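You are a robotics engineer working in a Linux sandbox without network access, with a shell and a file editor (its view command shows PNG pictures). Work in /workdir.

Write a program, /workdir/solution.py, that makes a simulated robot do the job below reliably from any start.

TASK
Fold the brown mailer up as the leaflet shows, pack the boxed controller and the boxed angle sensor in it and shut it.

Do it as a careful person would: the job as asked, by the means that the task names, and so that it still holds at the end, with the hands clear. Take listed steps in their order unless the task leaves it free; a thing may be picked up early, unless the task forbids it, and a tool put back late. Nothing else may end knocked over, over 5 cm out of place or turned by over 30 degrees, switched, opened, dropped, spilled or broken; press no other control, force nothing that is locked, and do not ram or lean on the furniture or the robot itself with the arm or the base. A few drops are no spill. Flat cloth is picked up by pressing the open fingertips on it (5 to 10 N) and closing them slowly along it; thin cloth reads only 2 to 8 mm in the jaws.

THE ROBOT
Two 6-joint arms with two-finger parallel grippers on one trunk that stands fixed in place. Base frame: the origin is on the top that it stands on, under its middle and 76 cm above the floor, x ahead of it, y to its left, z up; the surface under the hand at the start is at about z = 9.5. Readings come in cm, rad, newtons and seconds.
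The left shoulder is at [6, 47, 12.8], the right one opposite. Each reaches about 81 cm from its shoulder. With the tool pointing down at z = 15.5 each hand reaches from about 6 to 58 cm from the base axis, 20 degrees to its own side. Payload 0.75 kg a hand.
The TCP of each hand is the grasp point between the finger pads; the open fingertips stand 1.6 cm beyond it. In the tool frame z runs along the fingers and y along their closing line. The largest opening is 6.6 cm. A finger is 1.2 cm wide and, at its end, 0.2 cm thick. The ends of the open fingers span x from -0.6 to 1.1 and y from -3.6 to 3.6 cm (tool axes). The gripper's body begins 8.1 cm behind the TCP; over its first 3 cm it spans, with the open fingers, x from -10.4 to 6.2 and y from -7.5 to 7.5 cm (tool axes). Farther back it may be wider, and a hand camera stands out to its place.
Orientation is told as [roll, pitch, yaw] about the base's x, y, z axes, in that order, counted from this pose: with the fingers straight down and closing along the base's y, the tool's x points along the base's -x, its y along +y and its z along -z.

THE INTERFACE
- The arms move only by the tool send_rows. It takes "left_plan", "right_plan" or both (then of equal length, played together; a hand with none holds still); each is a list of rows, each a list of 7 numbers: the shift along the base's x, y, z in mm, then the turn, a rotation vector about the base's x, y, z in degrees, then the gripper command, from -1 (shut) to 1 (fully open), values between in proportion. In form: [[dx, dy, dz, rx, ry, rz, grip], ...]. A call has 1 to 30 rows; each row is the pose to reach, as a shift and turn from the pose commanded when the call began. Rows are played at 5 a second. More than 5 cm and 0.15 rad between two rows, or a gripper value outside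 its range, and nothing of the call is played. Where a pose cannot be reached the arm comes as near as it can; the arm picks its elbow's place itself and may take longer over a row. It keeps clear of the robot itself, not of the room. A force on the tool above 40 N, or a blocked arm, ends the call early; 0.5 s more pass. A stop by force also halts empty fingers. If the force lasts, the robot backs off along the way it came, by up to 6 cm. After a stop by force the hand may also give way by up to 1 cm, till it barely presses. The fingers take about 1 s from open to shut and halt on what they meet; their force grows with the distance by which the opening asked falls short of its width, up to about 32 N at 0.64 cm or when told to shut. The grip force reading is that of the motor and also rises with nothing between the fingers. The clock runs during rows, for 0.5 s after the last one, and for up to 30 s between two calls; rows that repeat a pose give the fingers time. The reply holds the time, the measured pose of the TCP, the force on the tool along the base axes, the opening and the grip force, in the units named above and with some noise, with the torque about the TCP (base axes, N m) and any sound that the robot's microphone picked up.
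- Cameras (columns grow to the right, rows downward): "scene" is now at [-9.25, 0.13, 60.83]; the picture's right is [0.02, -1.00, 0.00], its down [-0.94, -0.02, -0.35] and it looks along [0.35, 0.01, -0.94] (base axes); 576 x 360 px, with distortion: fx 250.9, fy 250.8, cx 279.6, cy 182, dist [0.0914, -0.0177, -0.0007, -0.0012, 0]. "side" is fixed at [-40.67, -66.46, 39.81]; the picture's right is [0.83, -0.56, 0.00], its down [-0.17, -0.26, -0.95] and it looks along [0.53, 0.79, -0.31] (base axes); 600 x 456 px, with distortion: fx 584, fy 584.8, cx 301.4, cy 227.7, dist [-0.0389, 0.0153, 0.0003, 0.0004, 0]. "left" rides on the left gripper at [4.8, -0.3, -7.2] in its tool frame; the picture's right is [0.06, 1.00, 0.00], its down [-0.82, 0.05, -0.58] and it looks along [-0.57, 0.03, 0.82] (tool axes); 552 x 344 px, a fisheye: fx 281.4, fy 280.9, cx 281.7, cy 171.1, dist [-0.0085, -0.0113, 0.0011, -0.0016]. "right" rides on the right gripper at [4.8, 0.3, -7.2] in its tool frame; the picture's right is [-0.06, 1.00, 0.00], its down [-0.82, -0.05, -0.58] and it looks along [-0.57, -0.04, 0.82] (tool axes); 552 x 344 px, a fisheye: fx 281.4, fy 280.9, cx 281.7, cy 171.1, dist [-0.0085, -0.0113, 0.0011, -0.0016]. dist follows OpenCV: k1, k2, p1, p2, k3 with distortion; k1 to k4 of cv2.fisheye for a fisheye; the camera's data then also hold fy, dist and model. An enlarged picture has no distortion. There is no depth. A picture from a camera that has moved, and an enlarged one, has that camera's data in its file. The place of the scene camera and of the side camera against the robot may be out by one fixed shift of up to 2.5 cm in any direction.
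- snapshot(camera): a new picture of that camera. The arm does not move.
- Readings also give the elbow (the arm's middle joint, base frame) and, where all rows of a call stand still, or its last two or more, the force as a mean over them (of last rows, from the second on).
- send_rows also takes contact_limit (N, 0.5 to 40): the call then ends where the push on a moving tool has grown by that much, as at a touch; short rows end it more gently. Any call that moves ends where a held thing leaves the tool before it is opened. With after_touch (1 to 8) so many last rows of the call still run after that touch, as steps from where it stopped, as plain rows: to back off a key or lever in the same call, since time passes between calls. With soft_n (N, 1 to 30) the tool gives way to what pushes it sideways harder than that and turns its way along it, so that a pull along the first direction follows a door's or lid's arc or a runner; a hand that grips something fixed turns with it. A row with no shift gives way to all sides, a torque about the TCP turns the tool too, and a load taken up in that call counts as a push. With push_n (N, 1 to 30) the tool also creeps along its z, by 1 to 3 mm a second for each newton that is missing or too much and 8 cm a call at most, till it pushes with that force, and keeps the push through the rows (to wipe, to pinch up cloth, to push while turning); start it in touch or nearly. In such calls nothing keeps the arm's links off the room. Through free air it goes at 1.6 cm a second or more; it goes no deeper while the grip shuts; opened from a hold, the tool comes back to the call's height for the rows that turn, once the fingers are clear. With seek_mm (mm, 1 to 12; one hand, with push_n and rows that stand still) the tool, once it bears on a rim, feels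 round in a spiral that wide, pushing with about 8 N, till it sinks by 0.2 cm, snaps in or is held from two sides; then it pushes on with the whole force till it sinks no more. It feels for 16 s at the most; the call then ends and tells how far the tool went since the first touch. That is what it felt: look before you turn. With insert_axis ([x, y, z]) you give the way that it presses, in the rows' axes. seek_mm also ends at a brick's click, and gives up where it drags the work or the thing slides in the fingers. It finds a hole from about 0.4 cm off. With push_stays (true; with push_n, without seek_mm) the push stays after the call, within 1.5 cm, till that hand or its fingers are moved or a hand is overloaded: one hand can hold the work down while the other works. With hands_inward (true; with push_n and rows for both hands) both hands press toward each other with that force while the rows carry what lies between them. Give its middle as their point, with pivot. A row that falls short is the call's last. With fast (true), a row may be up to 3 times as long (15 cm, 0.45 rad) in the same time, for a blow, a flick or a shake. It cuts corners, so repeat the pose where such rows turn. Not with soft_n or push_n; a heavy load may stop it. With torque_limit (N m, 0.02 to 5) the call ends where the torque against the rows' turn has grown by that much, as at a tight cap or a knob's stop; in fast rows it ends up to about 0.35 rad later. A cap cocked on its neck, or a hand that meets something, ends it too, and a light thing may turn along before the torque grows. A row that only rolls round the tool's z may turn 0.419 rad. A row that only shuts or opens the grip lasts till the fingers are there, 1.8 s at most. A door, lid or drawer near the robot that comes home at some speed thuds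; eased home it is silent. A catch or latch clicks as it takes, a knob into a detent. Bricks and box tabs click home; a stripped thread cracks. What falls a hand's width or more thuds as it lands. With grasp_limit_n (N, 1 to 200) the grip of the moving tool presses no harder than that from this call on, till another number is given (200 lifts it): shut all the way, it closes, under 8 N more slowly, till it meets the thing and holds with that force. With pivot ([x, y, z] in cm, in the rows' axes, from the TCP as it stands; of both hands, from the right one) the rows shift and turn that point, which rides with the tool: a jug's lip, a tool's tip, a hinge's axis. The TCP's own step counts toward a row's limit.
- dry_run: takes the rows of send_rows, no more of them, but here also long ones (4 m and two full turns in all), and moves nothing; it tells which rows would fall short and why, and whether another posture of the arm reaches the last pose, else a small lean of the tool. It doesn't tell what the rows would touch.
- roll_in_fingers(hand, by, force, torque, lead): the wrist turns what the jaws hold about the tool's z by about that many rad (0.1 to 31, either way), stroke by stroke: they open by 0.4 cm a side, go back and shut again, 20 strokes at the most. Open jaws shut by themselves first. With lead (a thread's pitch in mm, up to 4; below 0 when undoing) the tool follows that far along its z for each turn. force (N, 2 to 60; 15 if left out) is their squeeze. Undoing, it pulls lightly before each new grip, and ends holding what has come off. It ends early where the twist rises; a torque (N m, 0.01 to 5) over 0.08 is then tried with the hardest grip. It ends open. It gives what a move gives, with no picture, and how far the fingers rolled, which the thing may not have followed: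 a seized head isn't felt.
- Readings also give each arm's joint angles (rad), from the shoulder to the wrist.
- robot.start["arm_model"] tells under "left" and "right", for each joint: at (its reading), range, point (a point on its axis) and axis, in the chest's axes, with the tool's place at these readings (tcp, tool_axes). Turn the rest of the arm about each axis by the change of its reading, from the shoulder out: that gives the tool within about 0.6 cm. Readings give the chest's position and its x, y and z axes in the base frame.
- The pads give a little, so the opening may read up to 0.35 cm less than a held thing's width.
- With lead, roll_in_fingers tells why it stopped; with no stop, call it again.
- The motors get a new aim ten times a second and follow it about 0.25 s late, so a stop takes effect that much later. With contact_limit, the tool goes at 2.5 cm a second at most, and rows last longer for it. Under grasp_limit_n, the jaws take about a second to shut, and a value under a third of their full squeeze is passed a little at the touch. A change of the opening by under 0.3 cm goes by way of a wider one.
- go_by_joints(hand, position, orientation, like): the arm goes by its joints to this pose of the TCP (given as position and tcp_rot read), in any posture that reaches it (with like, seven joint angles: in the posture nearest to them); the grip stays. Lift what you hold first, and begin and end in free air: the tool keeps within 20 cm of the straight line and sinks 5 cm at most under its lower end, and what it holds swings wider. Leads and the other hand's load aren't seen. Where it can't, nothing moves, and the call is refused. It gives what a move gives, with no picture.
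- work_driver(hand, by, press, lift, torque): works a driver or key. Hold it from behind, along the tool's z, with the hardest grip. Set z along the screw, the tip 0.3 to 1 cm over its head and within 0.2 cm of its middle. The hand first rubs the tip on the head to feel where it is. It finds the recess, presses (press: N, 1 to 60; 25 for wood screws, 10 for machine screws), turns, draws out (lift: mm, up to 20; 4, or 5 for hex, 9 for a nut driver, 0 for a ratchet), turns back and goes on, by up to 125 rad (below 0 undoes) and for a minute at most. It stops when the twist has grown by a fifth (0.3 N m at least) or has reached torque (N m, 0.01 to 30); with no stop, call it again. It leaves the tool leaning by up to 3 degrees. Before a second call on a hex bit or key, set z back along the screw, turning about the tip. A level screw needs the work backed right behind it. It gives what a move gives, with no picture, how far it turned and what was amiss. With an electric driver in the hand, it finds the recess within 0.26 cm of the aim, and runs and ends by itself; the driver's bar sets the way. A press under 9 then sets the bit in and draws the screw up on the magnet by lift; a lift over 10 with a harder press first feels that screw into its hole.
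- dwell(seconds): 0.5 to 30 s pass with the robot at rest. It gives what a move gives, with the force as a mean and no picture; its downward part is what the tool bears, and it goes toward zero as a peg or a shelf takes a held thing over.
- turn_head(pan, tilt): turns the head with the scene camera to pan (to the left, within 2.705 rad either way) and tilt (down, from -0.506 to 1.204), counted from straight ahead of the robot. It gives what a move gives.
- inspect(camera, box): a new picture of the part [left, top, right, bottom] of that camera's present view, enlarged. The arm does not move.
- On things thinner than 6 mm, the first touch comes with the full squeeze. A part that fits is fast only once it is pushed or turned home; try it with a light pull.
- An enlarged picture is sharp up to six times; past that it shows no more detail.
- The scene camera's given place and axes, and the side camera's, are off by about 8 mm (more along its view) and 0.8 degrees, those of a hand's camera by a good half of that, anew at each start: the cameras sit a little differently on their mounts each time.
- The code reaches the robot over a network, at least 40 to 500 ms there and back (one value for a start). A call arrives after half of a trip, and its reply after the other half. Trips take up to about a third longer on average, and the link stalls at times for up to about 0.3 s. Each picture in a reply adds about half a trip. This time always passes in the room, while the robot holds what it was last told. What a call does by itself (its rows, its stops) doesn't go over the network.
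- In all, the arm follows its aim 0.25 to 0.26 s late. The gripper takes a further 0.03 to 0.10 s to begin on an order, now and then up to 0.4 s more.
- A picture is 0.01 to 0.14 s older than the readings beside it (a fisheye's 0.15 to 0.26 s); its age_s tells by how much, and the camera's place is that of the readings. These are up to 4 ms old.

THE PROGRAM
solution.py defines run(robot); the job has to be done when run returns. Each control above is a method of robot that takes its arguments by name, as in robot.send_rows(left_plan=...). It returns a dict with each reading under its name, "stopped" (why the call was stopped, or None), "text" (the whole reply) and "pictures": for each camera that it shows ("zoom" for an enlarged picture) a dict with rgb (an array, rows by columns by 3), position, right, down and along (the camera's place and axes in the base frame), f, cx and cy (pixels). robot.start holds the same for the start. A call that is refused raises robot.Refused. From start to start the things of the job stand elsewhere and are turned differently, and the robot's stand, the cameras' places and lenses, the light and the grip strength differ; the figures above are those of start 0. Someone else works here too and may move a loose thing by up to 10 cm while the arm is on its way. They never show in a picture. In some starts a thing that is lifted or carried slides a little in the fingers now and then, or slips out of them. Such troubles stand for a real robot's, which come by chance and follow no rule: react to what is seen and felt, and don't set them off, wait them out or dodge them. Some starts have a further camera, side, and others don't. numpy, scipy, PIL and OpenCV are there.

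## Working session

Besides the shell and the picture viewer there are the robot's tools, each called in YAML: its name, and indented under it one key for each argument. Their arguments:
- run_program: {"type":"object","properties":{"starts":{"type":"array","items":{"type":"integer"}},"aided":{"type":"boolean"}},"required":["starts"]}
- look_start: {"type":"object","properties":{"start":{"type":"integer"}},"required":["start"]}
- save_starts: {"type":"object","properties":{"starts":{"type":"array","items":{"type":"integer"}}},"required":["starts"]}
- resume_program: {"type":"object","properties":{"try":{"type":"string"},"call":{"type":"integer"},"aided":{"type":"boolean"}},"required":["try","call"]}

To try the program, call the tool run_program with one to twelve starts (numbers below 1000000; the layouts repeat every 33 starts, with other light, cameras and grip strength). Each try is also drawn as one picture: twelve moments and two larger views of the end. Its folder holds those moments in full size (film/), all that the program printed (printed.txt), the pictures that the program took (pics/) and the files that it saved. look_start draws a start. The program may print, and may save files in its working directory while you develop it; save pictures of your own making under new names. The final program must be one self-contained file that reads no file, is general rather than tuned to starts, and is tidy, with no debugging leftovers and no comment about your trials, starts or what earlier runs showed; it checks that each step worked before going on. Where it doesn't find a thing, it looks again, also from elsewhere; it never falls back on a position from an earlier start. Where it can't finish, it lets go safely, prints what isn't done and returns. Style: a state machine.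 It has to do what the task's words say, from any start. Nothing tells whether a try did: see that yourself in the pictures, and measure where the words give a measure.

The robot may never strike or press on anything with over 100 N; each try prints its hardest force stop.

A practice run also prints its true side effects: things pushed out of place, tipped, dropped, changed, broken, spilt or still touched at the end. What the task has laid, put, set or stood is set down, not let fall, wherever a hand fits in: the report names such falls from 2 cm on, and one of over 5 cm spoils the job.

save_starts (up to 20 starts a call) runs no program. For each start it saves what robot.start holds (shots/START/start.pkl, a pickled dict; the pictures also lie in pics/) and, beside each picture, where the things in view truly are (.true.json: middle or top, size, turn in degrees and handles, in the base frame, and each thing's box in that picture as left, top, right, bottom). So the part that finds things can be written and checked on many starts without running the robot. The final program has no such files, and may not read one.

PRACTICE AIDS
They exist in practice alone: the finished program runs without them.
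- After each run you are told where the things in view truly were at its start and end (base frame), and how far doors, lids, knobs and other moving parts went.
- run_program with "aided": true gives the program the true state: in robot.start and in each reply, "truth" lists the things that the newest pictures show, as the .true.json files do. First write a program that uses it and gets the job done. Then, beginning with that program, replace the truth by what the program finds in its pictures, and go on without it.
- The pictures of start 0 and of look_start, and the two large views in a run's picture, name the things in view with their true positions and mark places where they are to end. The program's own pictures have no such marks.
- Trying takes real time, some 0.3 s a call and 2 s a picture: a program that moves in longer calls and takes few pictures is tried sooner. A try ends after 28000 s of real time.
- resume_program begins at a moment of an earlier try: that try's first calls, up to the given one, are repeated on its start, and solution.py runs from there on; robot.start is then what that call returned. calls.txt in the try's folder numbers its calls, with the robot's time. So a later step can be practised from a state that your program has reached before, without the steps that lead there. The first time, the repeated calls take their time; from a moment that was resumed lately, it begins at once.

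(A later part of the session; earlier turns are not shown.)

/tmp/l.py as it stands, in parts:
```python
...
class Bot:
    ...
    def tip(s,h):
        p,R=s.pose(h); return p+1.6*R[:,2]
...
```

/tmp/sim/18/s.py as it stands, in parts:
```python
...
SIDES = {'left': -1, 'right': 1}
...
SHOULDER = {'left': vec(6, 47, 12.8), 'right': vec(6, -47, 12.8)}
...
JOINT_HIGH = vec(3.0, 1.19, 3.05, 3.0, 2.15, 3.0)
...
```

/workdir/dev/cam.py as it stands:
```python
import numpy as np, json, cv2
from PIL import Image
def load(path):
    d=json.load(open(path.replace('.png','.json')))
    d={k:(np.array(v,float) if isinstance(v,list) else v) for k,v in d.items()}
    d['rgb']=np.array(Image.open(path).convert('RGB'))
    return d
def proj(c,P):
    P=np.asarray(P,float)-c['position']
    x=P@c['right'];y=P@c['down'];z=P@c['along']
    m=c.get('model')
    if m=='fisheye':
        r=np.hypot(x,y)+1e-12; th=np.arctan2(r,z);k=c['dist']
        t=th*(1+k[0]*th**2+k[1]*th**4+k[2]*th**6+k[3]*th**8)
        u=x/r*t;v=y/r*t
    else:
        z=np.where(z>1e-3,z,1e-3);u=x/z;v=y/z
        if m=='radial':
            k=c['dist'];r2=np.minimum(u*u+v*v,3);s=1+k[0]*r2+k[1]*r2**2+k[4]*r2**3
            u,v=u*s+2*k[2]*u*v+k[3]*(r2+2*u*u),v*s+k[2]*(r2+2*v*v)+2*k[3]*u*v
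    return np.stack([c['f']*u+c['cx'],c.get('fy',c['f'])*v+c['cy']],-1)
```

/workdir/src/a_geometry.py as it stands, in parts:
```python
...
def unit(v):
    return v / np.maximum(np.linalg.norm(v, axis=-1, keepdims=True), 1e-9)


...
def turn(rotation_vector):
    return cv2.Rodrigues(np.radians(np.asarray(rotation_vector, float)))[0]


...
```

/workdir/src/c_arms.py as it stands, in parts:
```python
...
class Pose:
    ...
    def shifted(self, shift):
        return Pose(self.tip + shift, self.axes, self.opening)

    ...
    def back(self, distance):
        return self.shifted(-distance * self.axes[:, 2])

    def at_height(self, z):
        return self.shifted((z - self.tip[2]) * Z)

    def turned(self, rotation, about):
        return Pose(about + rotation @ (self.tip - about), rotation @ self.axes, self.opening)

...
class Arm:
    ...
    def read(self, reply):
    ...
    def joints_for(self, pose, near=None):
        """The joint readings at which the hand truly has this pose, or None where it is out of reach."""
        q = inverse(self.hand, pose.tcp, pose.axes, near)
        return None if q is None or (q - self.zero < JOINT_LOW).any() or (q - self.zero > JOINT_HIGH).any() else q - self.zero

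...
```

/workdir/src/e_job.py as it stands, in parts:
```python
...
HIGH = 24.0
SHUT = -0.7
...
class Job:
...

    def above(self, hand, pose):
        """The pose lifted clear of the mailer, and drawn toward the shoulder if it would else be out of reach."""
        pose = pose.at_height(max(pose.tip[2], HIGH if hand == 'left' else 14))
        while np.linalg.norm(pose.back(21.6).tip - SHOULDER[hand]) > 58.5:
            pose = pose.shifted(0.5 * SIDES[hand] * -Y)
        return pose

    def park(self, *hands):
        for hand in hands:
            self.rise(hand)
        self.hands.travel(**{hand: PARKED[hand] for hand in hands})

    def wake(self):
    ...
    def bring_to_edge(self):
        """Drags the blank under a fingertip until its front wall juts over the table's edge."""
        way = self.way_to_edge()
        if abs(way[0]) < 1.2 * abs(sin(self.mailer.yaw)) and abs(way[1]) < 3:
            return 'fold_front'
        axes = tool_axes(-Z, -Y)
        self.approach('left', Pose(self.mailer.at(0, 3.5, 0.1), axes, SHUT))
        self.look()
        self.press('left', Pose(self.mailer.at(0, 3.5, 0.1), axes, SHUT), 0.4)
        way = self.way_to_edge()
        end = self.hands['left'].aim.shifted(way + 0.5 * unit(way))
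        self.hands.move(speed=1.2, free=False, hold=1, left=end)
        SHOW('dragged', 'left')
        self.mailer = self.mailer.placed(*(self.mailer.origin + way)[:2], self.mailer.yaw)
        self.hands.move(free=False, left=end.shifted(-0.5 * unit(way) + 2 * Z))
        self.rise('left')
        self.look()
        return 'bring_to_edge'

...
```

```bash
cd /workdir && cat dev/sim.py dev/devtail.py dev/build.py dev/v.py dev/mont.py
```

```text
"""local replica: python3 dev/sim.py START [START...] runs solution.py, writes /tmp/sim/*.png"""
import sys,pickle,os,json,glob,time,itertools,copy
import numpy as np,mujoco,cv2
from scipy.spatial import ConvexHull
from scipy.spatial.transform import Rotation as Rot
sys.path.insert(0,'/workdir/dev')
from geo import *
exec(open('/workdir/dev/lib0.py').read().split('class Bot')[0]); exec(open('/workdir/dev/kin.py').read())
from cam import proj
EDGES=dict(enumerate([-7.8,-8.6,-8.8,-7.8,-7.4,-12.8,-7,-7.6,-6.8,-8.6,-12.2,-9.2,-12.2,-12.4,-8.2,-14.2,-8.2,-9,-10.6,-12.2,-9.2,-8.6,-8.6,-6.8,-7.2,-7.2,-8.6,-12.2,-8.6,-7.8,-8.6,-8.4,-7.2])); MY=1.2; LAY={11:(26,7),20:(26,7),24:(26,7),32:(26,7),15:(22,3),5:(23,-2),10:(23,-2),12:(23,-2),13:(23,-2),19:(23,-2),27:(23,-2)}
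def S(a): return ' '.join('%.6g'%x for x in np.ravel(a))
def box(x,y,z): return np.array(list(itertools.product(x,y,z)),float)
def finger(s):
    return np.array([(c+x*w,s*y,z+.02) for z,c,w,ys in ((0,.42,.5,(0,.17)),(-2.62,.45,1.0,(0,1.3)),(-3.7,.4,1.5,(.3,1.9)),(-5.8,.3,2.4,(.48,2.5)),(-8.7,0,2.0,(.7,2.65))) for y in ys for x in(-1,1)])
HAND={'rail':np.r_[box((-2.1,2.1),(-7.5,7.5),(-8.7,-11.5)),box((-3.3,3.3),(-2,2),(-11,-11.5))],'eye':box((2,6.2),(-.8,.8),(-8.7,-10.7)),
      'motor':box((-3.6,1.6),(-1.5,1.5),(-11.5,-15)),'d405':np.array([(x,y,z) for x,z in((-3.6,-12),(-3.6,-15),(-6.7,-15.3),(-10.9,-13.2),(-10,-10.6)) for y in(-2.3,2.3)])}
class Sim:
    class Refused(Exception): pass
    def __init__(s,n,pose=None,angles=None,seed=0,err=1):
        st=s.start=pickle.load(open('/workdir/shots/%d/start.pkl'%n,'rb')); T={}
        for f in glob.glob('/workdir/shots/%d/pics/*.true.json'%n):
            t=json.load(open(f)); T.update({x['name']:x for x in (t if isinstance(t,list) else t['things'])})
        s.L={}; s.meshes={}; s.n=n; s.frames=[]; s.hits={}
        def mesh(name,P,attr):
            s.meshes[name]=np.asarray(P,float)/100; return '<geom name="%s" type="mesh" mesh="%s" %s/>'%(name,name,attr)
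        card='contype="1" conaffinity="3" density="225" friction="0.45" rgba=".75 .58 .38 1"'
        def slab(name,poly,o):
            return mesh(name,[(u-o[0],v-o[1],z) for u,v in poly for z in(-.1,.1)],card)
        def kids(par,o):
            x=''
            for nm,p,piv,ax,poly in PANELS:
                if p!=par: continue
                P=np.array(poly); L=np.ptp(P[np.abs((P-piv)@[ax[1],ax[0]])<1e-6]@ax)/100
                x+='<body name="%s" pos="%s"><joint name="%s" axis="%s" stiffness="%g" damping="%g" frictionloss="%g" armature="2e-5" range="-1.2 %g"/>%s%s</body>'%(nm,S(np.r_[np.subtract(piv,o),0]/100),nm,S([*ax,0]),MY*L/.14,0.04*L,0.1*MY*L,1.9 if 'top' in nm else 3.05,slab(nm,poly,piv),kids(nm,piv)); s.L[nm]=L
            return x
        m=T['brown mailer']; c,yaw=(m['centre'],m['yaw']) if pose is None else (pose[:2],pose[2])
        w='<body name="floor" pos="%s" euler="0 0 %g"><freejoint/>%s%s</body>'%(S([c[0]/100,c[1]/100,.001]),np.radians(yaw),slab('floor',FLOOR,(0,0)),kids(None,(0,0)))
        for nm,col in (('boxed controller','.1 .1 .6'),('boxed angle sensor','.9 .8 .1')):
            t=T[nm]; h=np.array(t['size'])/2
            w+='<body name="%s" pos="%s" euler="0 0 %g"><freejoint/>%s</body>'%(nm,S(np.array([*t['centre'][:2],h[2]])/100),np.radians(t['yaw']),mesh(nm,box(*[(-a,a) for a in h]),'contype="1" conaffinity="3" density="600" friction="0.5" rgba="%s 1"'%col))
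        cyl=lambda a,b,r:np.array([np.array(p)+r*A(np.cos(t),np.sin(t),0) for p in(a,b) for t in np.arange(10)*np.pi/5])
        lg=LAY.get(n,(27,-2)); lf=EDGES[n]+45
        fx='contype="4" conaffinity="0" rgba=".3 .3 .4 1" margin="0" gap="0.01"'
        w+=mesh('postfoot',cyl((0,0,.4),(0,0,5),4.5),fx)+mesh('postclamp',cyl((0,0,5),(0,0,11),3.8),fx)+mesh('post',cyl((0,0,10),(-11,0,58),2.2),fx)
        w+=mesh('lbase',cyl((6,47,.4),(6,47,2),10),fx)+mesh('lbase2',cyl((6,47,2),(6,47,15),6.5),fx)+mesh('shelf',box((lg[0]-2,55),(-45,lg[1]+1),(8,9.5)),fx)+mesh('shelfleg',cyl((*lg,0),(*lg,8),1.2),fx)
        w+=mesh('leaflet',[(x,y,z) for x,z in((lf,0),(lf+12,26.5),(lf+19,0)) for y in(12,52)],fx)
        act=''
        for h in SH:
            sg=SG[h]; ar='contype="2" conaffinity="7" rgba=".25 .25 .25 1" mass="0.05"'
            rod=lambda a,b,r:np.array([np.array(p)+r*np.array(d) for p in(a,b) for d in np.r_[np.eye(3),-np.eye(3),box((-1,1),(-1,1),(-1,1))*.577]])
            J=lambda i,ax:'<joint name="%s%d" axis="%s" armature="%g" damping="%g"/>'%(h,i,S(ax),[.3,.5,.4,.05,.05,.02][i],[14,70,60,3,10,3][i])
            hand=''.join(mesh(h+' '+k,P,ar+' margin="0" gap="0.006"') for k,P in HAND.items())
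            for f in(1,-1): hand+='<body gravcomp="1"><joint name="%sf%d" type="slide" axis="0 %d 0" range="0 0.033" armature="0.3" damping="40"/>%s</body>'%(h,f,f,mesh(h+' finger%d'%f,finger(f),ar+' friction="1.0" priority="1" condim="4"'))
            w+=('<body gravcomp="1" pos="%s">%s<inertial pos="0 0 0" mass=".1" diaginertia="1e-3 1e-3 1e-3"/><body gravcomp="1">%s%s<body gravcomp="1" pos=".06 0 .3" euler="0 -1.570796 0">%s%s<body gravcomp="1" pos=".3 0 0">%s%s<body gravcomp="1">%s%s<body gravcomp="1" name="%s" pos=".216 0 0" euler="0 1.570796 0">%s%s</body></body></body></body></body></body>'
               %(S(SH[h]/100),J(0,[0,0,sg]),J(1,[0,1,0]),mesh(h+' upper',rod((0,0,12),(3,0,30),2.5),ar),J(2,[0,1,0]),mesh(h+' fore',rod((0,0,0),(20,0,0),2.5),ar),J(3,[sg,0,0]),mesh(h+' roll',rod((-9,0,0),(0,0,0),3),ar),J(4,[0,1,0]),mesh(h+' wrist',rod((0,0,0),(5,0,0),3.0),ar),h,J(5,[0,0,sg]),hand))
            act+=''.join('<position joint="%s%d" kp="%g"/>'%(h,i,k) for i,k in enumerate((140,700,600,30,100,30)))+''.join('<position joint="%sf%d" kp="5000" forcerange="-32 32"/>'%(h,f) for f in(1,-1))
        xml='<mujoco><compiler angle="radian" autolimits="true"/><option timestep="0.0025" integrator="implicitfast" cone="elliptic" impratio="10" noslip_iterations="0" tolerance="1e-6"><flag multiccd="enable"/></option><default><geom solref="0.005 1" solimp="0.98 0.995 0.001"/></default><asset>%s</asset><worldbody><geom name="table" type="box" size=".5 .8 .02" pos="EDGE 0 -.02" contype="3" conaffinity="3" friction="0.45"/>%s</worldbody><actuator>%s</actuator><equality>%s</equality></mujoco>'%(''.join('<mesh name="%s" vertex="%s"/>'%(k,S(v)) for k,v in s.meshes.items()),w,act,''.join('<joint joint1="%sf1" joint2="%sf-1"/>'%(h,h) for h in SH))
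        m=s.m=mujoco.MjModel.from_xml_string(xml.replace('EDGE',str(.5+EDGES.get(n,-11)/100))); d=s.d=mujoco.MjData(m)
        s.names=[p[0] for p in PANELS]; s.hq=np.array([m.joint(k).qposadr[0] for k in s.names]); s.hj=np.array([m.joint(k).id for k in s.names]); s.My=np.array([MY*s.L[k] for k in s.names])
        s.aq={h:np.array([m.joint('%s%d'%(h,i)).qposadr[0] for i in range(6)]) for h in SH}; s.ac={'left':0,'right':8}
        s.cmd={}; s.g={h:1. for h in SH}; s.qc={}; s.qp={}; s.lim={h:32 for h in SH}; s.r=dict(st); s.r['text']=''; s.rng=np.random.default_rng(seed*100+n)
        s.zero={}; s.mount={k:(s.rng.normal(0,.35*err*(2.5 if k=='scene' else 1),3),rv(np.radians(s.rng.normal(0,.4*err,3)))) for k in('left','right','scene')}; s.sound=''
        for h in SH:
            w=np.r_[0,0,0,np.radians(s.rng.normal(0,2.2*err,3))]; p,R=fk(h,ik(h,A(20,-15*SG[h],10),R0)); q=ik(h,p,R)
            Jm=np.array([(fk(h,q+1e-4*e)[0]-p)/1e-4 for e in np.eye(6)]).T; w[:3]=-np.linalg.solve(Jm[:,:3],Jm@w+s.rng.normal(0,.3*err,3)); s.zero[h]=w
            q=jq(st,h); d.qpos[s.aq[h]]=q+w; s.qc[h]=q.copy(); s.qp[h]=q.copy(); s.cmd[h]=fk(h,q)
            for f in(1,-1): d.qpos[m.joint('%sf%d'%(h,f)).qposadr[0]]=.033
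        for k,a in (angles or {}).items(): i=m.joint(k).qposadr[0]; d.qpos[i]=m.qpos_spring[i]=np.radians(a)
        s.hull={}
        for g in range(1,m.ngeom):
            k=m.geom_dataid[g]; V=m.mesh_vert[m.mesh_vertadr[k]:][:m.mesh_vertnum[k]].astype(float); H=ConvexHull(V); s.hull[g]=(V,H.simplices,H.equations)
        s.gn=[m.geom(g).name for g in range(m.ngeom)]; s.watch=np.array([[s.watched(a,b) for b in s.gn] for a in s.gn]); s.f1={h:m.joint(h+'f1').qposadr[0] for h in SH}
        s.own={h:np.array([k.startswith(h) and k not in s.names for k in s.gn]) for h in SH}
        s.Ff={h:np.zeros(3) for h in SH}; s.locked=set(); s.peak=0; s.step(0.05); st['truth']=s.truth()
    def crease(s):
        q=s.d.qpos[s.hq]; y=.14; r=s.m.qpos_spring[s.hq]; e=y+np.abs(r)*.82
        r=np.where(q-r>e,np.where(r>=0,.55*(q-y),q-e),r); r=np.minimum(r,q+np.minimum(e,.56))
        s.m.qpos_spring[s.hq]=r; s.m.jnt_stiffness[s.hj]=s.My/(y+np.abs(r)*.82)
    def play(s,h,qc):
        p,R,e,w=fk(h,s.qp[h],True); r=np.hypot(*(0.5*(p+w)-SH[h])[:2])
        c,w=A(0,0.5*r,4.5,-1.5,3,0)*1e-3,A(3,5+0.27*r,8.5,2.5,4,3)*1e-3
        s.qp[h]=np.clip(s.qp[h],qc+c-w,qc+c+w); return s.qp[h]
    def step(s,T,to=None):
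        m,d=s.m,s.d; n=max(1,int(round(T/0.02))); fr={h:s.qc[h].copy() for h in SH}
        for i in range(n):
            for h in SH:
                if to and h in to: s.qc[h]=fr[h]+(to[h]-fr[h])*(i+1)/n
                k=s.ac[h]; d.ctrl[k:k+6]=s.play(h,s.qc[h])+s.zero[h]; now=d.qpos[s.f1[h]]
                want=0.0165*(s.g[h]+1)-(0.007 if s.g[h]<-0.99 else 0); cur=d.ctrl[k+6] if d.time>0 else want
                d.ctrl[k+6:k+8]=max(cur+np.clip(want-cur,-.0007,.0007),now-s.lim[h]/5000)
            for j in range(2):
                mujoco.mj_step(m,d,4); s.crease()
            for h in SH: s.Ff[h]=0.7*s.Ff[h]+0.3*s.force1(h)
            if i%5: continue
            a=s.angles()
            for sd in('left','right'):
                t=a[sd+' outer wall']+a[sd+' wall top']+a[sd+' inner wall']
                if t>250:
                    b=d.body(sd+' inner wall'); tip=b.xpos+b.xmat.reshape(3,3)@A(.0603*SG[sd],0,0); f=d.body('floor'); l=f.xmat.reshape(3,3).T@(tip-f.xpos); e=SG[sd]*.0763-l[0]
                    if abs(e)<.0015 and sd not in s.locked: s.locked.add(sd); s.sound='a click'
                    if sd in s.locked:
                        for k,v in((' outer wall',90),(' wall top',90),(' inner wall',90)): jt=m.joint(sd+k); jt.range[:]=np.radians([v-2,v+2])
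            G=d.contact.geom; D=d.contact.dist
            for j in np.nonzero(s.watch[G[:,0],G[:,1]])[0]:
                k=(s.gn[G[j,0]],s.gn[G[j,1]]); o=s.hits.get(k,(9,d.time,0)); s.hits[k]=(min(o[0],D[j]*100),o[1],d.time)
    def watched(s,a,b):
        isr=lambda x:x.split()[0] in SH and x not in s.names
        if not(isr(a) or isr(b)) or (isr(a) and isr(b) and a.split()[0]==b.split()[0]): return False
        if ('finger' in a or 'finger' in b) and not(isr(a) and isr(b)) and not any(x.startswith(('post','lbase','shelf','leaf')) for x in(a,b)): return False
        return not('left upper' in(a,b) and 'lbase2' in(a,b))
    def angles(s): return dict(zip(s.names,np.degrees(s.d.qpos[s.hq]).round(1)))
    def truth(s):
        o=[]
        for nm,b in(('brown mailer','floor'),('boxed controller',)*2,('boxed angle sensor',)*2):
            B=s.d.body(b); R=B.xmat.reshape(3,3)
            o.append(dict(name=nm,centre=(B.xpos*100).round(1).tolist(),yaw=round(float(np.degrees(np.arctan2(R[1,0],R[0,0]))),1),tilt=round(float(np.degrees(np.arccos(min(1,R[2,2])))))))
        return o+[dict(name='brown mailer '+k,now=float(v)) for k,v in s.angles().items()]
    def force(s,h): return s.Ff[h]
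    def force1(s,h):
        m,d=s.m,s.d; F=np.zeros(3); f=np.zeros(6)
        G=d.contact.geom; sg=s.own[h][G[:,1]]*1.-s.own[h][G[:,0]]
        for i in np.nonzero(sg)[0]: mujoco.mj_contactForce(m,d,i,f); F+=sg[i]*d.contact.frame[i].reshape(3,3).T@f[:3]
        return F
    def out(s,stop=None,text=''):
        r=s.r; r['time_s']=round(s.d.time,2); r['stopped']=stop; r['text']=text+s.sound; s.sound=''; r['truth']=s.truth()
        for h in SH:
            q=s.d.qpos[s.aq[h]]-s.zero[h]; p,R=fk(h,q); F=s.force(h); s.peak=max(s.peak,np.linalg.norm(F))
            r[h+'_position']=p.round(2).tolist(); r[h+'_tcp_rot']=Rot.from_matrix(R@R0).as_euler('xyz').tolist(); r[h+'_joint angles']=np.insert(q,2,0).tolist()
            r[h+'_ft_force']=F.round(1).tolist(); r[h+'_torque']=[0,0,0]; r[h+'_grip_width']=round(200*s.d.qpos[s.m.joint(h+'f1').qposadr[0]],2); r[h+'_finger_force']=round(abs(s.d.actuator_force[s.ac[h]+6]),1)
        return dict(r)
    def go_by_joints(s,hand,position,orientation,like=None):
        p,R=np.array(position),Rot.from_euler('xyz',orientation).as_matrix()@R0; s.cmd[hand]=(p,R)
        q=ik(hand,p,R,s.qc[hand] if like is None else np.delete(like,2)); s.step(0.3+np.abs(q-s.qc[hand]).max()/1.5,{hand:q}); s.step(0.5); return s.out()
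    def send_rows(s,left_plan=None,right_plan=None,grasp_limit_n=None,push_n=None,fast=False,**k):
        P={h:np.array(pl,float) for h,pl in(('left',left_plan),('right',right_plan)) if pl is not None}; c0=dict(s.cmd)
        for h,a in P.items():
            if grasp_limit_n: s.lim[h]=min(32,grasp_limit_n)
            a=np.r_[np.zeros((1,7)),a]; Rs=[rv(np.radians(x[3:6])) for x in a]
            if len(a)>31 or np.linalg.norm(np.diff(a[:,:3],axis=0),axis=1).max()>(150 if fast else 50) or max(np.linalg.norm(logR(x@y.T)) for x,y in zip(Rs,Rs[1:]))>(.45 if fast else .15): raise s.Refused('row too long')
        stop=None; creep={h:0 for h in P}
        for i in range(len(next(iter(P.values())))):
            to={}
            for h,a in P.items():
                z=s.cmd[h][1][:,2]
                if push_n: f=-s.force(h)@z; creep[h]+=0.3 if f<0.3 else np.clip(0.02*(push_n+2-f),-.15,.15)
                s.cmd[h]=(c0[h][0]+a[i,:3]/10+creep[h]*z,rv(np.radians(a[i,3:6]))@c0[h][1]); to[h]=ik(h,*s.cmd[h],s.qc[h]); s.g[h]=a[i,6]
            s.step(max(0.2,max(np.abs(to[h]-s.qc[h]).max() for h in to)/2),to); s.snap()
            if max(np.linalg.norm(s.force(h)) for h in SH)>45:
                stop='force'
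                for h in P: s.qc[h]=s.d.qpos[s.aq[h]]-s.zero[h]; s.cmd[h]=fk(h,s.qc[h])
                break
        s.step(0.5); s.snap(); return s.out(stop)
    def snap(s): s.frames.append((s.d.time,s.d.geom_xpos.copy(),s.d.geom_xmat.copy()))
    def turn_head(s,**k): s.step(0.5); return s.out()
    def dwell(s,seconds): s.step(min(seconds,1)); return s.out()
    def camera(s,name):
        c={k:v for k,v in s.start['pictures'][name].items() if k!='rgb'}; H,W=s.start['pictures'][name]['rgb'].shape[:2]; sh,ro=s.mount[name]
        if name=='scene': p,B=c['position'],np.stack([c['right'],c['down'],c['along']],1); return c,W,H,p+sh,B@ro
        mp=A(4.8,.3*SG[name],-7.2); mB=Rot.from_matrix([[-.06*SG[name],-.8167,-.574],[.9982,-.049*SG[name],-.0345*SG[name]],[0,-.575,.818]]).as_matrix(); q=s.d.qpos[s.aq[name]]
        p,R=fk(name,q-s.zero[name]); c['position']=p+R@mp; c['right'],c['down'],c['along']=(R@mB).T; p,R=fk(name,q)
        return c,W,H,p+R@(mp+sh),R@mB@ro
    def render(s,c,W,H,p,B,name):
        u,v=np.meshgrid((np.arange(W)-c['cx'])/c['f'],(np.arange(H)-c['cy'])/c.get('fy',c['f'])); k=c.get('dist')
        if c.get('model')=='fisheye':
            r=np.hypot(u,v)+1e-9; t=r.copy()
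            for i in range(5): t=r/np.polyval([*k[::-1],1],np.minimum(t,1.4)**2)
            D=np.stack([u/r*np.sin(t),v/r*np.sin(t),np.cos(t)],-1)
        else:
            if k is not None: u,v=cv2.undistortPoints(np.stack([u,v],-1).reshape(-1,1,2),np.eye(3),np.array(k)).reshape(H,W,2).transpose(2,0,1)
            D=np.stack([u,v,1+0*u],-1)
        D=(D@B.T).astype(np.float32); Zb=np.where(D[...,2]<-.01,-p[2]/np.minimum(D[...,2],-.01),1e3); on=(p[0]+Zb*D[...,0]>EDGES[s.n])&(Zb<500)
        im=np.where(on[...,None],A(182,176,168),A(135,130,124)); Zb=np.where(on,Zb,1e3); cc=dict(c,position=p,right=B[:,0],down=B[:,1],along=B[:,2])
        for g,(V,F,E) in s.hull.items():
            nm=s.gn[g]
            if nm in(name+' eye',name+' rail'): continue
            R=s.d.geom_xmat[g].reshape(3,3); o=s.d.geom_xpos[g]*100; Q=V@R.T*100+o; z=(Q-p)@B[:,2]
            if z.max()<.3: continue
            x0,y0,x1,y1=0,0,W,H
            if z.min()>.3:
                uv=proj(cc,np.r_[Q,(Q[F[:,0]]+Q[F[:,1]])/2,(Q[F[:,1]]+Q[F[:,2]])/2,(Q[F[:,0]]+Q[F[:,2]])/2]); x0,y0=np.maximum(uv.min(0).astype(int)-8,0); x1,y1=np.minimum(uv.max(0).astype(int)+9,[W,H])
            elif nm not in s.names+['floor'] and 'finger' not in nm: continue
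            if x1<=x0 or y1<=y0: continue
            E=np.unique(E.round(5),axis=0); N=(E[:,:3]@R.T).astype(np.float32); dd=(N@(p-o)+E[:,3]*100).astype(np.float32); den=D[y0:y1,x0:x1]@N.T; t=-dd/np.where(den==0,1e-9,den)
            te=np.where(den<0,t,-1e9); i=te.argmax(-1); te=te.max(-1); k=(te<np.where(den>0,t,1e9).min(-1))&(te>0)&(te<Zb[y0:y1,x0:x1])
            card=nm in s.names or nm=='floor'; col=A(172,132,90) if card else 200*s.m.geom_rgba[g,:3] if 'boxed' in nm else A(190,188,180) if nm in('leaflet','shelf') else A(45,44,42)
            sh=(0.72+0.28*N[:,2]+0.08*N[:,0])*(np.where(np.abs(N@s.d.xmat[s.m.geom_bodyid[g]].reshape(3,3)[:,2])<.5,.45,1) if card else 1)
            Zb[y0:y1,x0:x1][k]=te[k]; im[y0:y1,x0:x1][k]=sh[i[k]][:,None]*col
        return dict(c,rgb=np.clip(cv2.GaussianBlur(im,(0,0),.7)+s.rng.normal(0,1.5,im.shape),0,255).astype(np.uint8))
    def snapshot(s,camera): return dict(pictures={camera:s.render(*s.camera(camera),camera)},truth=s.truth(),text='',stopped=None)
    def inspect(s,camera,box):
        c,W,H,p,B=s.camera(camera); k=min(W/(box[2]-box[0]),H/(box[3]-box[1])); z={a:c[a] for a in('position','right','down','along')}
        z.update(f=c['f']*k,cx=(c['cx']-box[0])*k,cy=(c['cy']-box[1])*k)
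        return dict(pictures=dict(zoom=s.render(z,int((box[2]-box[0])*k),int((box[3]-box[1])*k),p,B,camera)),truth=s.truth(),text='',stopped=None)
    def draw(s,fr,az=-150,el=35,at=(6,17,6),scale=7.5,size=(360,300)):
        t,X,M=fr; a,e=np.radians([az,el]); al=-A(np.cos(e)*np.cos(a),np.cos(e)*np.sin(a),np.sin(e)); ri=np.cross(al,[0,0,1]); ri/=np.linalg.norm(ri); dn=np.cross(al,ri); B=np.stack([ri,dn,al],1)
        W,H=size; im=np.full((H,W,3),225,np.uint8); Z=np.full((H,W),1e9); ID=np.zeros((H,W),int); yy,xx=np.mgrid[:H,:W]
        for g,(V,F,E) in s.hull.items():
            nm=s.m.geom(g).name
            if nm in('post','shelf','leaflet','lbase2','shelfleg') or nm.split()[-1] in('upper','fore'): continue
            R=M[g].reshape(3,3); P=((V@R.T+X[g])*100-at)@B*scale+[W/2,H/2,0]; N=E[:,:3]@R.T
            for f,n in zip(F,N):
                nb=n@B
                if nb[2]>-0.02: continue
                p=P[f]; x0,y0=np.maximum(p[:,:2].min(0).astype(int),0); x1,y1=np.minimum(p[:,:2].max(0).astype(int)+2,[W,H])
                if x1<=x0 or y1<=y0: continue
                mk=np.zeros((y1-y0,x1-x0),np.uint8); cv2.fillConvexPoly(mk,((p[:,:2]-[x0,y0])*16).astype(np.int32),1,8,4)
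                z=np.clip(p[0,2]-(nb[0]*(xx[y0:y1,x0:x1]-p[0,0])+nb[1]*(yy[y0:y1,x0:x1]-p[0,1]))/nb[2],p[:,2].min(),p[:,2].max()); k=(mk>0)&(z<Z[y0:y1,x0:x1])
                col=s.m.geom_rgba[g,:3]*(A(1.2,1.2,2) if nm.startswith('left') and nm not in s.names else A(2,1.2,1.2) if nm.startswith('right') and nm not in s.names else 1)
                Z[y0:y1,x0:x1][k]=z[k]; ID[y0:y1,x0:x1][k]=g; im[y0:y1,x0:x1][k]=np.clip(255*col*(0.75+0.45*n@A(-.3,-.45,.84)),0,255)
        im[1:,1:][(ID[1:,1:]!=ID[:-1,1:])|(ID[1:,1:]!=ID[1:,:-1])]=40
        cv2.putText(im,'%.1f'%t,(4,16),0,0.5,(200,0,0)); return im
    def film(s,times,name='/tmp/m.png',cols=4,views=(dict(),)):
        T=np.array([f[0] for f in s.frames]); ims=[s.draw(s.frames[np.abs(T-t).argmin()],**v) for t in times for v in views]
        while len(ims)%cols: ims.append(ims[0]*0)
        cv2.imwrite(name,np.vstack([np.hstack(ims[i:i+cols]) for i in range(0,len(ims),cols)])[...,::-1])
    def report(s):
        print('start',s.n,'t %.0f'%s.d.time,'peak %.0f'%s.peak,s.truth()[0],{k:float(v) for k,v in s.angles().items() if abs(v)>1},s.locked)
        for k,v in s.hits.items(): print('  near',k,'gap %.2f  t %.1f-%.1f'%v)
def play(n,stop=None,resume=None,state=None,X=None,pre=None,**k):
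    """resume: name of a state reached in the last replica run of this start (its last occurrence, or name:index)"""
    from build import build
    D='/tmp/sim/%d'%n; os.makedirs(D,exist_ok=True); os.chdir(D); build(STOP=stop,STATE=state,OUT=D+'/s.py',X=X); G={}; exec(compile(open(D+'/s.py').read(),D+'/s.py','exec'),G); s=Sim(n,**k); s.kept=[]
    if resume:
        K=pickle.load(open('kept.pkl','rb')); nm,_,j=resume.partition(':'); i=[i for i,x in enumerate(K) if x[1]==nm][int(j or -1)]; s.kept=K[:i]; s.restore(K[i][2]); G['RESUME']=lambda r:D+'/state.pkl'
    if pre: pre(s,G)
    s.t0=s.d.time; G['run'](s); pickle.dump(s.kept,open('kept.pkl','wb')); s.report(); return s
def _keep(s,t,name):
    m,d=s.m,s.d; s.kept.append((t,name,copy.deepcopy((d.time,d.qpos,d.qvel,d.ctrl,m.qpos_spring,m.jnt_stiffness,m.jnt_range,s.cmd,s.g,s.qc,s.qp,s.lim,s.locked))))
def _restore(s,k):
    m,d=s.m,s.d; d.time,d.qpos[:],d.qvel[:],d.ctrl[:],m.qpos_spring[:],m.jnt_stiffness[:],m.jnt_range[:],s.cmd,s.g,s.qc,s.qp,s.lim,s.locked=copy.deepcopy(k); mujoco.mj_forward(m,d); s.start=dict(s.out(),pictures=s.start['pictures'])
Sim.keep=_keep; Sim.restore=_restore
if __name__=='__main__':
    kw=dict(a.split('=') for a in sys.argv[1:] if '=' in a); view={k:eval(kw.pop(k)) for k in('az','el','at','scale') if k in kw}; T=kw.pop('t',None)
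    for k in('seed','err'):
        if k in kw: kw[k]=eval(kw[k])
    for n in [a for a in sys.argv[1:] if '=' not in a]:
        t=time.time(); s=play(int(n),**kw); print(open('log.txt').read()); s.film(np.linspace(*(eval(T) if T else (s.t0,s.d.time)),13)[1:],views=(view,)); pickle.dump((s.frames),open('frames.pkl','wb')); print('%.0f s'%(time.time()-t))


# ======== development harness (not part of the final program)
import pickle, glob, os, time, traceback
np.set_printoptions(precision=2, suppress=True, linewidth=170)
class Tap:
    def __init__(s, r): s.r = r; s.start = r.start; s.Refused = r.Refused; s.t = r.start['time_s']; s.truth = {}; s.n = 0; s.f = open('log.txt', 'w'); s.note(r.start)
    def note(s, rep):
        s.t = rep.get('time_s', s.t)
        if rep.get('truth') and rep.get('pictures'): s.truth.update({t['name']: dict(t, t=s.n) for t in rep['truth'] if 'boxed' in t['name'] or 'mailer' in t['name']})
        ex = [l for l in rep.get('text', '').split('\n') if l and not l.startswith(('left_', 'right_', 'time_s', 'chest', 'head', 'left joints', 'right joints', 'stops so'))]
        if ex and 'left_position' in rep: s.say('TEXT', ex)
    def say(s, *a): print('%.0f #%d' % (s.t, s.n), *a, file=s.f, flush=True)
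    def __getattr__(s, k):
        def f(**a):
            s.n += 1; rep = getattr(s.r, k)(**a); s.note(rep); return rep
        return f
def short(n): return ''.join(w[0] for w in n.split()).upper() + ('i' if 'wing' in n else '')
def compare(tap, m, tag, since=0):
    T = {k: v for k, v in tap.truth.items() if v['t'] > since}; t = T.get('brown mailer')
    o = 'at %s yaw %.1f' % (m.origin, m.yaw) + (' err %s %.1f tilt %s' % (m.origin - t['centre'], wrap(m.yaw - t['yaw']), t['tilt']) if t else '')
    for n, a in m.fold.items():
        b = T.get('brown mailer ' + n, {}).get('now')
        if abs(a) > 4 or (b is not None and abs(b) > 4): o += ' %s %.0f' % (short(n), a) + ('' if b is None else '/%.0f' % b)
    tap.say(tag, o)
def run(robot):
    tap = Tap(robot); job, state = Job(tap), 'wake'; S = {}; t0 = time.time(); G = globals(); os.makedirs('looks', exist_ok=True)
    def pack(): return copy.deepcopy((state, tap.n, {k: v for k, v in job.__dict__.items() if k not in ('robot', 'hands', 'eyes')}, job.hands.arms, {k: v for k, v in job.eyes.__dict__.items() if k not in ('robot', 'hands') and not callable(v)}))
    class P(pickle.Pickler):
        def reducer_override(s, o): return (dict, ([('__c', type(o).__name__), ('d', {k: v for k, v in o.__dict__.items() if k != 'layers'})],)) if type(o).__name__ in ('Mailer', 'Arm', 'Pose', 'View') else NotImplemented
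    def thaw(o):
        if isinstance(o, dict) and '__c' in o: x = object.__new__(G[o['__c']]); x.__dict__.update(thaw(o['d'])); return x
        return {k: thaw(v) for k, v in o.items()} if isinstance(o, dict) else type(o)(thaw(v) for v in o) if isinstance(o, (list, tuple)) else o
    if tap.t > 0.2:
        S = pickle.load(open(RESUME(robot) if callable(RESUME) else '/workdir/runs/%s/state.pkl' % RESUME, 'rb')); k = max(k for k in S if k <= tap.t + 0.3); S = {a: thaw(b) for a, b in S.items() if a <= k}
        state, tap.n, a, arms, e = copy.deepcopy(S[k]); job.__dict__.update(a); job.hands.arms.update(arms); job.eyes.__dict__.update(e); state = STATE or state
        tap.say('resumed', k, state)
    G['SAY'] = tap.say
    def show(tag, *hs):
        for h in hs or HANDS:
            a = job.hands[h]; tap.say(' ', tag, h[0], 'tip', a.pose.tip, 'err', a.pose.tip - a.aim.tip, 'rot', turn_vector(a.pose.axes @ a.aim.axes.T), 'F', a.force, 'w', a.width)
    G['SHOW'] = show
    refine = job.eyes.refine
    def refined(m, views, *a, **k):
        r = refine(m, views, *a, **k); compare(tap, r[0], '  look %d %.2f' % r[1:3], tap.n - len(views) - 1)
        P(open('looks/%03d.pkl' % tap.n, 'wb')).dump(dict(prior=m, views=views, args=a, found=r[0], truth={k: v for k, v in tap.truth.items() if v['t'] >= tap.n - len(views)})); return r
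    job.eyes.refine = refined
    try:
        while state != 'done' and (state != STOP):
            S[tap.t] = pack(); tap.say('STATE', state)
            if hasattr(robot, 'keep'): robot.keep(tap.t, state)
            state = job.step(state) if hasattr(job, 'step') else getattr(job, state)()
        S[tap.t] = pack(); tap.say('END', state, 'cpu %.0f' % (time.time() - t0))
        if hasattr(robot, 'keep'): robot.keep(tap.t, state)
    except Exception:
        tap.say(traceback.format_exc(limit=-4)); print(traceback.format_exc(limit=-2))
    finally:
        P(open('state.pkl', 'wb')).dump(S); tap.f.close()
"""build.py [final] [STOP=state] [RESUME=run] [STATE=state] [OUT=path] [X=extra file]"""
import sys,glob
def build(final=False,STOP=None,RESUME=None,STATE=None,OUT='/workdir/solution.py',X=None):
    s='\n'.join(open(f).read() for f in sorted(glob.glob('/workdir/src/*.py')))
    if final: s=''.join(l for l in s.splitlines(True) if not l.strip().startswith(('SAY(','SHOW(')))
    else: s+=open('/workdir/dev/devtail.py').read()+'STOP=%r; RESUME=%r; STATE=%r\n'%(STOP,RESUME,STATE)+(open(X).read() if X else '')
    open(OUT,'w').write(s)
if __name__=='__main__': build('final' in sys.argv,**dict(a.split('=') for a in sys.argv[1:] if '=' in a))
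import sys,glob,json,pickle,time
sys.path.insert(0,'/workdir/dev')
for f in sorted(glob.glob('/workdir/src/[ab]_*.py')): exec(compile(open(f).read(),f,'exec'))
np.set_printoptions(precision=2,suppress=True,linewidth=170)
from cam import load
def start(n): return pickle.load(open('/workdir/shots/%d/start.pkl'%n,'rb'))
def things(n):
    T={}
    for f in glob.glob('/workdir/shots/%d/pics/*.true.json'%n): T.update({x['name']:x for x in json.load(open(f))['things']})
    return T
def overlay(m,v,k=1.0,reach=0.4,text=''):
    im=cv2.resize(np.ascontiguousarray(v.rgb),None,fx=k,fy=k,interpolation=cv2.INTER_CUBIC); o=Outline(m,v,reach); fr=stacked_frames(m)
    P=v.project(o.points(fr)); e=o.misfit(fr,v)
    for p,w,x in zip(P,o.weight,e):
        cv2.circle(im,tuple((((p+.5)*k-.5)*8).astype(int)),8,(0,0,255) if w==0 else (0,255,0) if abs(x)<0.12 else (255,0,0),-1,cv2.LINE_AA,3)
    cv2.putText(im,text,(4,16),0,0.5,(255,0,0),1); return im
def save(ims,cols,name='/tmp/m.png'):
    H=max(i.shape[0] for i in ims); W=max(i.shape[1] for i in ims); M=np.zeros((H*((len(ims)+cols-1)//cols),W*cols,3),np.uint8)
    for i,m in enumerate(ims): M[i//cols*H:,i%cols*W:][:m.shape[0],:m.shape[1]]=m
    cv2.imwrite(name,M[...,::-1])
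import sys,glob
from PIL import Image, ImageDraw
def mont(files,cols,out,w=None):
    ims=[Image.open(f).convert('RGB') for f in files]
    if w: ims=[m.resize((w,int(m.size[1]*w/m.size[0])),Image.LANCZOS) for m in ims]
    W=max(m.size[0] for m in ims);H=max(m.size[1] for m in ims)
    M=Image.new('RGB',(W*cols,H*((len(ims)+cols-1)//cols)))
    for i,m in enumerate(ims):
        ImageDraw.Draw(m).text((3,3),files[i].split('/')[-1],fill=(255,0,0))
        M.paste(m,((i%cols)*W,(i//cols)*H))
    M.save(out)
if __name__=='__main__':
    mont(sys.argv[3:],int(sys.argv[1]),'/tmp/m.png',int(sys.argv[2]) or None)
```

View /workdir/start0/pics/000_side.png

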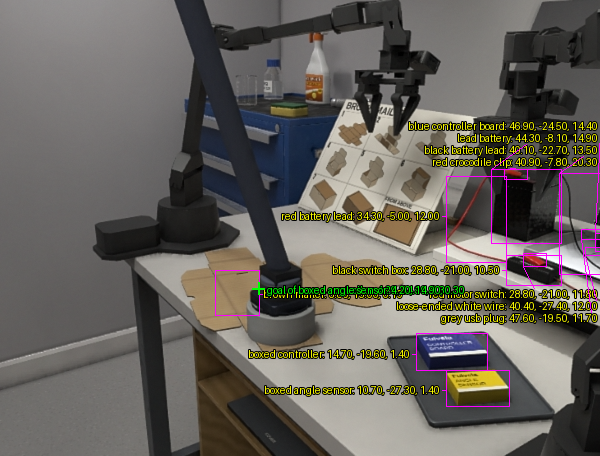

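```bash
cd /workdir && ls runs pics | head -80; ls runs/029_start13; cat shots/0/pics/000_scene.true.json | head -c 2500
```

```text
pics:

runs:
003_start6
004_start1
005_start21
006_start21
007_start6
008_start18
009_start18
010_start18
011_start18
012_start18
013_start18
014_start18
015_start18
016_start18
017_start18
018_start18
019_start18
020_start1
020_start18
020_start21
020_start6
021_start18
021_start6
022_start18
022_start21
022_start6
023_start0
024_start25
024_start6
025_start13
025_start16
025_start31
026_start1
026_start13
027_start13
028_start13
029_start13
calls.txt
film
film.png
log.pkl
log.txt
pics
printed.txt
solution.py
state.pkl
{"time_s": 0.0, "things": [{"name": "brown mailer", "centre": [3.8, 15.0, 0.1], "size": [16.4, 9.7, 0.2], "yaw": -104.0, "tilt": 0, "foot_top_z": [0.0, 0.3], "box": [184, 191, 261, 247]}, {"name": "boxed controller", "centre": [14.7, -19.6, 1.4], "size": [7.8, 5.6, 2.0], "yaw": -27.0, "tilt": 0, "foot_top_z": [0.4, 2.4], "box": [343, 159, 377, 195]}, {"name": "brown mailer inside", "top": [4.2, 14.9, 0.3], "size": [12.2, 7.1], "yaw": -104.0}, {"name": "boxed angle sensor", "centre": [10.7, -27.3, 1.4], "size": [6.2, 4.0, 1.9], "yaw": -27.0, "tilt": 0, "foot_top_z": [0.4, 2.3], "box": [379, 178, 406, 208]}, {"name": "red crocodile clip", "centre": [40.9, -7.8, 20.3], "size": [4.4, 1.2, 1.0], "yaw": -85.0, "tilt": 0, "foot_top_z": [19.8, 20.8], "box": [309, 31, 324, 38]}, {"name": "red motor switch", "centre": [28.8, -21.0, 11.8], "handles": [[28.8, -21.1, 12.1]], "moves": "turns", "axis": [1.0, 0.0, 0.0], "pivot": [28.8, -21.0, 11.6], "now": 12.0, "shut_open": [-12.0, 12.0], "box": [367, 102, 380, 109]}, {"name": "black switch box", "centre": [28.8, -21.0, 10.5], "size": [7.0, 3.2, 2.0], "yaw": -90.0, "tilt": 0, "foot_top_z":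 [9.5, 11.5], "box": [354, 101, 388, 117]}, {"name": "red battery lead", "centre": [34.3, -5.0, 12.0], "corners": [[40.9, -5.2, 20.4], [39.0, 0.2, 12.0], [28.6, -9.8, 9.7], [28.8, -17.1, 10.3]], "top_z": 20.4, "box": [284, 32, 357, 112]}, {"name": "black battery lead", "centre": [40.1, -22.7, 13.5], "corners": [[48.1, -9.4, 20.3], [48.1, -9.4, 20.3], [34.4, -36.0, 10.9], [35.8, -37.9, 11.3]], "top_z": 20.4, "box": [326, 5, 445, 92]}, {"name": "lead battery", "centre": [44.3, -8.1, 14.9], "size": [6.8, 9.1, 10.7], "yaw": -85.0, "tilt": 0, "foot_top_z": [9.5, 20.2], "box": [301, 9, 333, 77]}, {"name": "loose-ended white wire", "centre": [40.4, -27.4, 12.0], "corners": [[40.0, -22.6, 10.9], [39.6, -22.2, 10.9], [40.3, -32.2, 11.7], [40.6, -32.5, 11.5]], "top_z": 13.6, "box": [374, 54, 416, 75]}, {"name": "grey usb plug", "centre": [47.6, -19.5, 11.7], "size": [1.1, 1.3, 3.4], "yaw": 75.0, "tilt": 90, "foot_top_z": [11.2, 12.3], "box": [350, 42, 365, 49]}, {"name": "thin red wire", "centre": [42.2, -27.9, 11.8], "corners": [[44.1, -25.2, 12.1], [41.6, -25.0, 11.2], [42.1, -33.2, 12.3], [42.1, -33.2, 12.3]], "top_z": 12.7, "box": [382, 56, 419, 68]}, {"name": "blue controller board", "centre": [46.9, -24.5, 14.4], "size": [7.2, 6.1, 8.0], "yaw": 57.0, "tilt": 90, "foot_top_z": [10.8, 18.0], "box": [363, 39, 396, 59]}, {"name": "yellow lamp w
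```

```bash
cd /workdir && python3 - <<'E'
import re
s=open('src/e_job.py').read()
old=s[s.index("    def above(self, hand, pose):"):s.index("    def park(self")]
new='''    def above(self, hand, pose):
        """The pose lifted clear of the mailer, and straightened or drawn toward the shoulder if the arm needs that."""
        pose = pose.at_height(max(pose.tip[2], HIGH if hand == 'left' else 14))
        for _ in range(40):
            joints = self.hands[hand].joints_for(pose)
            if np.linalg.norm(pose.back(21.6).tip - SHOULDER[hand]) > 58.5:
                pose = pose.shifted(0.5 * SIDES[hand] * -Y)
            elif joints is None or joints[4] > JOINT_HIGH[4] - 0.08:
                pose = pose.turned(turn(2 * unit(np.cross(Z, pose.axes[:, 2]))), pose.tip)
        return pose

'''
s=s.replace(old,new)
s=s.replace("axes, SHUT), 0.4)","axes, SHUT), 0.25)")
open('src/e_job.py','w').write(s)
E
time python3 dev/sim.py 18 stop=turn_to_left_side
```

```text
start 18 t 114 peak 36 {'name': 'brown mailer', 'centre': [13.2, 17.8, 0.1], 'yaw': 77.8, 'tilt': 0} {'front wall': 72.9, 'back wall': 68.3} set()
  near ('postclamp', 'left rail') gap 0.63  t 72.3-72.8
  near ('post', 'left rail') gap 1.54  t 83.7-83.7
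  near ('postclamp', 'right rail') gap 0.57  t 90.3-107.6
  near ('postfoot', 'right finger1') gap 0.80  t 91.1-107.5
0 #0 STATE wake
6 #5 STATE survey
36 #26   look 386 0.93 at [10.43 21.01  0.1 ] yaw -68.1 err [0.03 0.01 0.  ] -0.1 tilt 0
36 #27 STATE bring_to_edge
39 #30   look 366 0.96 at [10.43 21.01  0.1 ] yaw -68.1 err [0.03 0.01 0.  ] -0.1 tilt 0
43 #32   press l tip [13.68 22.31  0.18] err [ 0.01 -0.01  0.23] rot [ 0.   -0.01 -0.  ] F [-1.2  4.1 19. ] w -0.01
46 #33   dragged l tip [ 0.06 20.57  0.19] err [ 0.85 -0.29  0.23] rot [-0.48 -1.39 -0.86] F [ 6.9  0.8 15.5] w 0.04
49 #36   look 326 0.99 at [-2.72 19.41  0.1 ] yaw -69.7 err [ 0.08  0.01 -0.  ] 0.0 tilt 0
49 #36 STATE bring_to_edge
49 #36 STATE fold_front
52 #39   look 408 0.99 at [-2.72 19.42  0.1 ] yaw -69.7 err [ 0.08  0.02 -0.  ] -0.0 tilt 0
57 #41   hold l tip [-10.46  19.64   3.06] err [ 0.27 -0.02  0.38] rot [ 0.03 -1.08 -0.3 ] F [-0.   1.1  7.7] w 0.25
60 #43   look 282 0.99 at [-2.37 19.37  0.1 ] yaw -70.4 err [ 0.03 -0.03  0.  ] -0.1 tilt 0 FW 90/87
60 #43   hold l tip [-8.18 20.45  4.38] err [ 0.12 -0.1   0.63] rot [-0.3  -0.32 -0.34] F [ 3.6  6.8 35.6] w 0.25
64 #45   140 l tip [ 0.75 22.57  2.75] err [ 0.01 -0.04  0.04] rot [-0.01  0.07  0.14] F [-3.6  0.2  2.3] w -0.0
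81 #52   look 423 1.00 at [11.81 18.35  0.1 ] yaw 80.4 err [ 0.11  0.05 -0.  ] -0.1 tilt 0 FW 73/73
81 #52 STATE fold_back
89 #57   look 379 0.99 at [11.81 18.35  0.1 ] yaw 80.4 err [ 0.11  0.05 -0.  ] -0.1 tilt 0 FW 73/73
92 #59   press r tip [7.69 3.24 0.42] err [0.02 0.42 0.82] rot [ 0.96  0.82 -0.86] F [ 0.8 -6.6 18.1] w 2.51
102 #62   145 l tip [21.43 13.62 12.13] err [-0.06 -0.05  0.01] rot [-0.1   0.07 -0.02] F [-0.3 -0.3  1. ] w -0.0
102 #62   145 r tip [7.8  3.32 0.43] err [0.13 0.5  0.83] rot [ 1.09  0.78 -1.11] F [ 0.9 -3.7 16.3] w 2.49
114 #69   look 327 0.97 at [13.24 17.87  0.1 ] yaw 77.8 err [0.04 0.07 0.  ] -0.0 tilt 0 FW 73/73 BW 68/68
114 #69 END turn_to_left_side cpu 46

47 s
real	0m48.840s
user	0m48.348s
sys	0m0.621s
```

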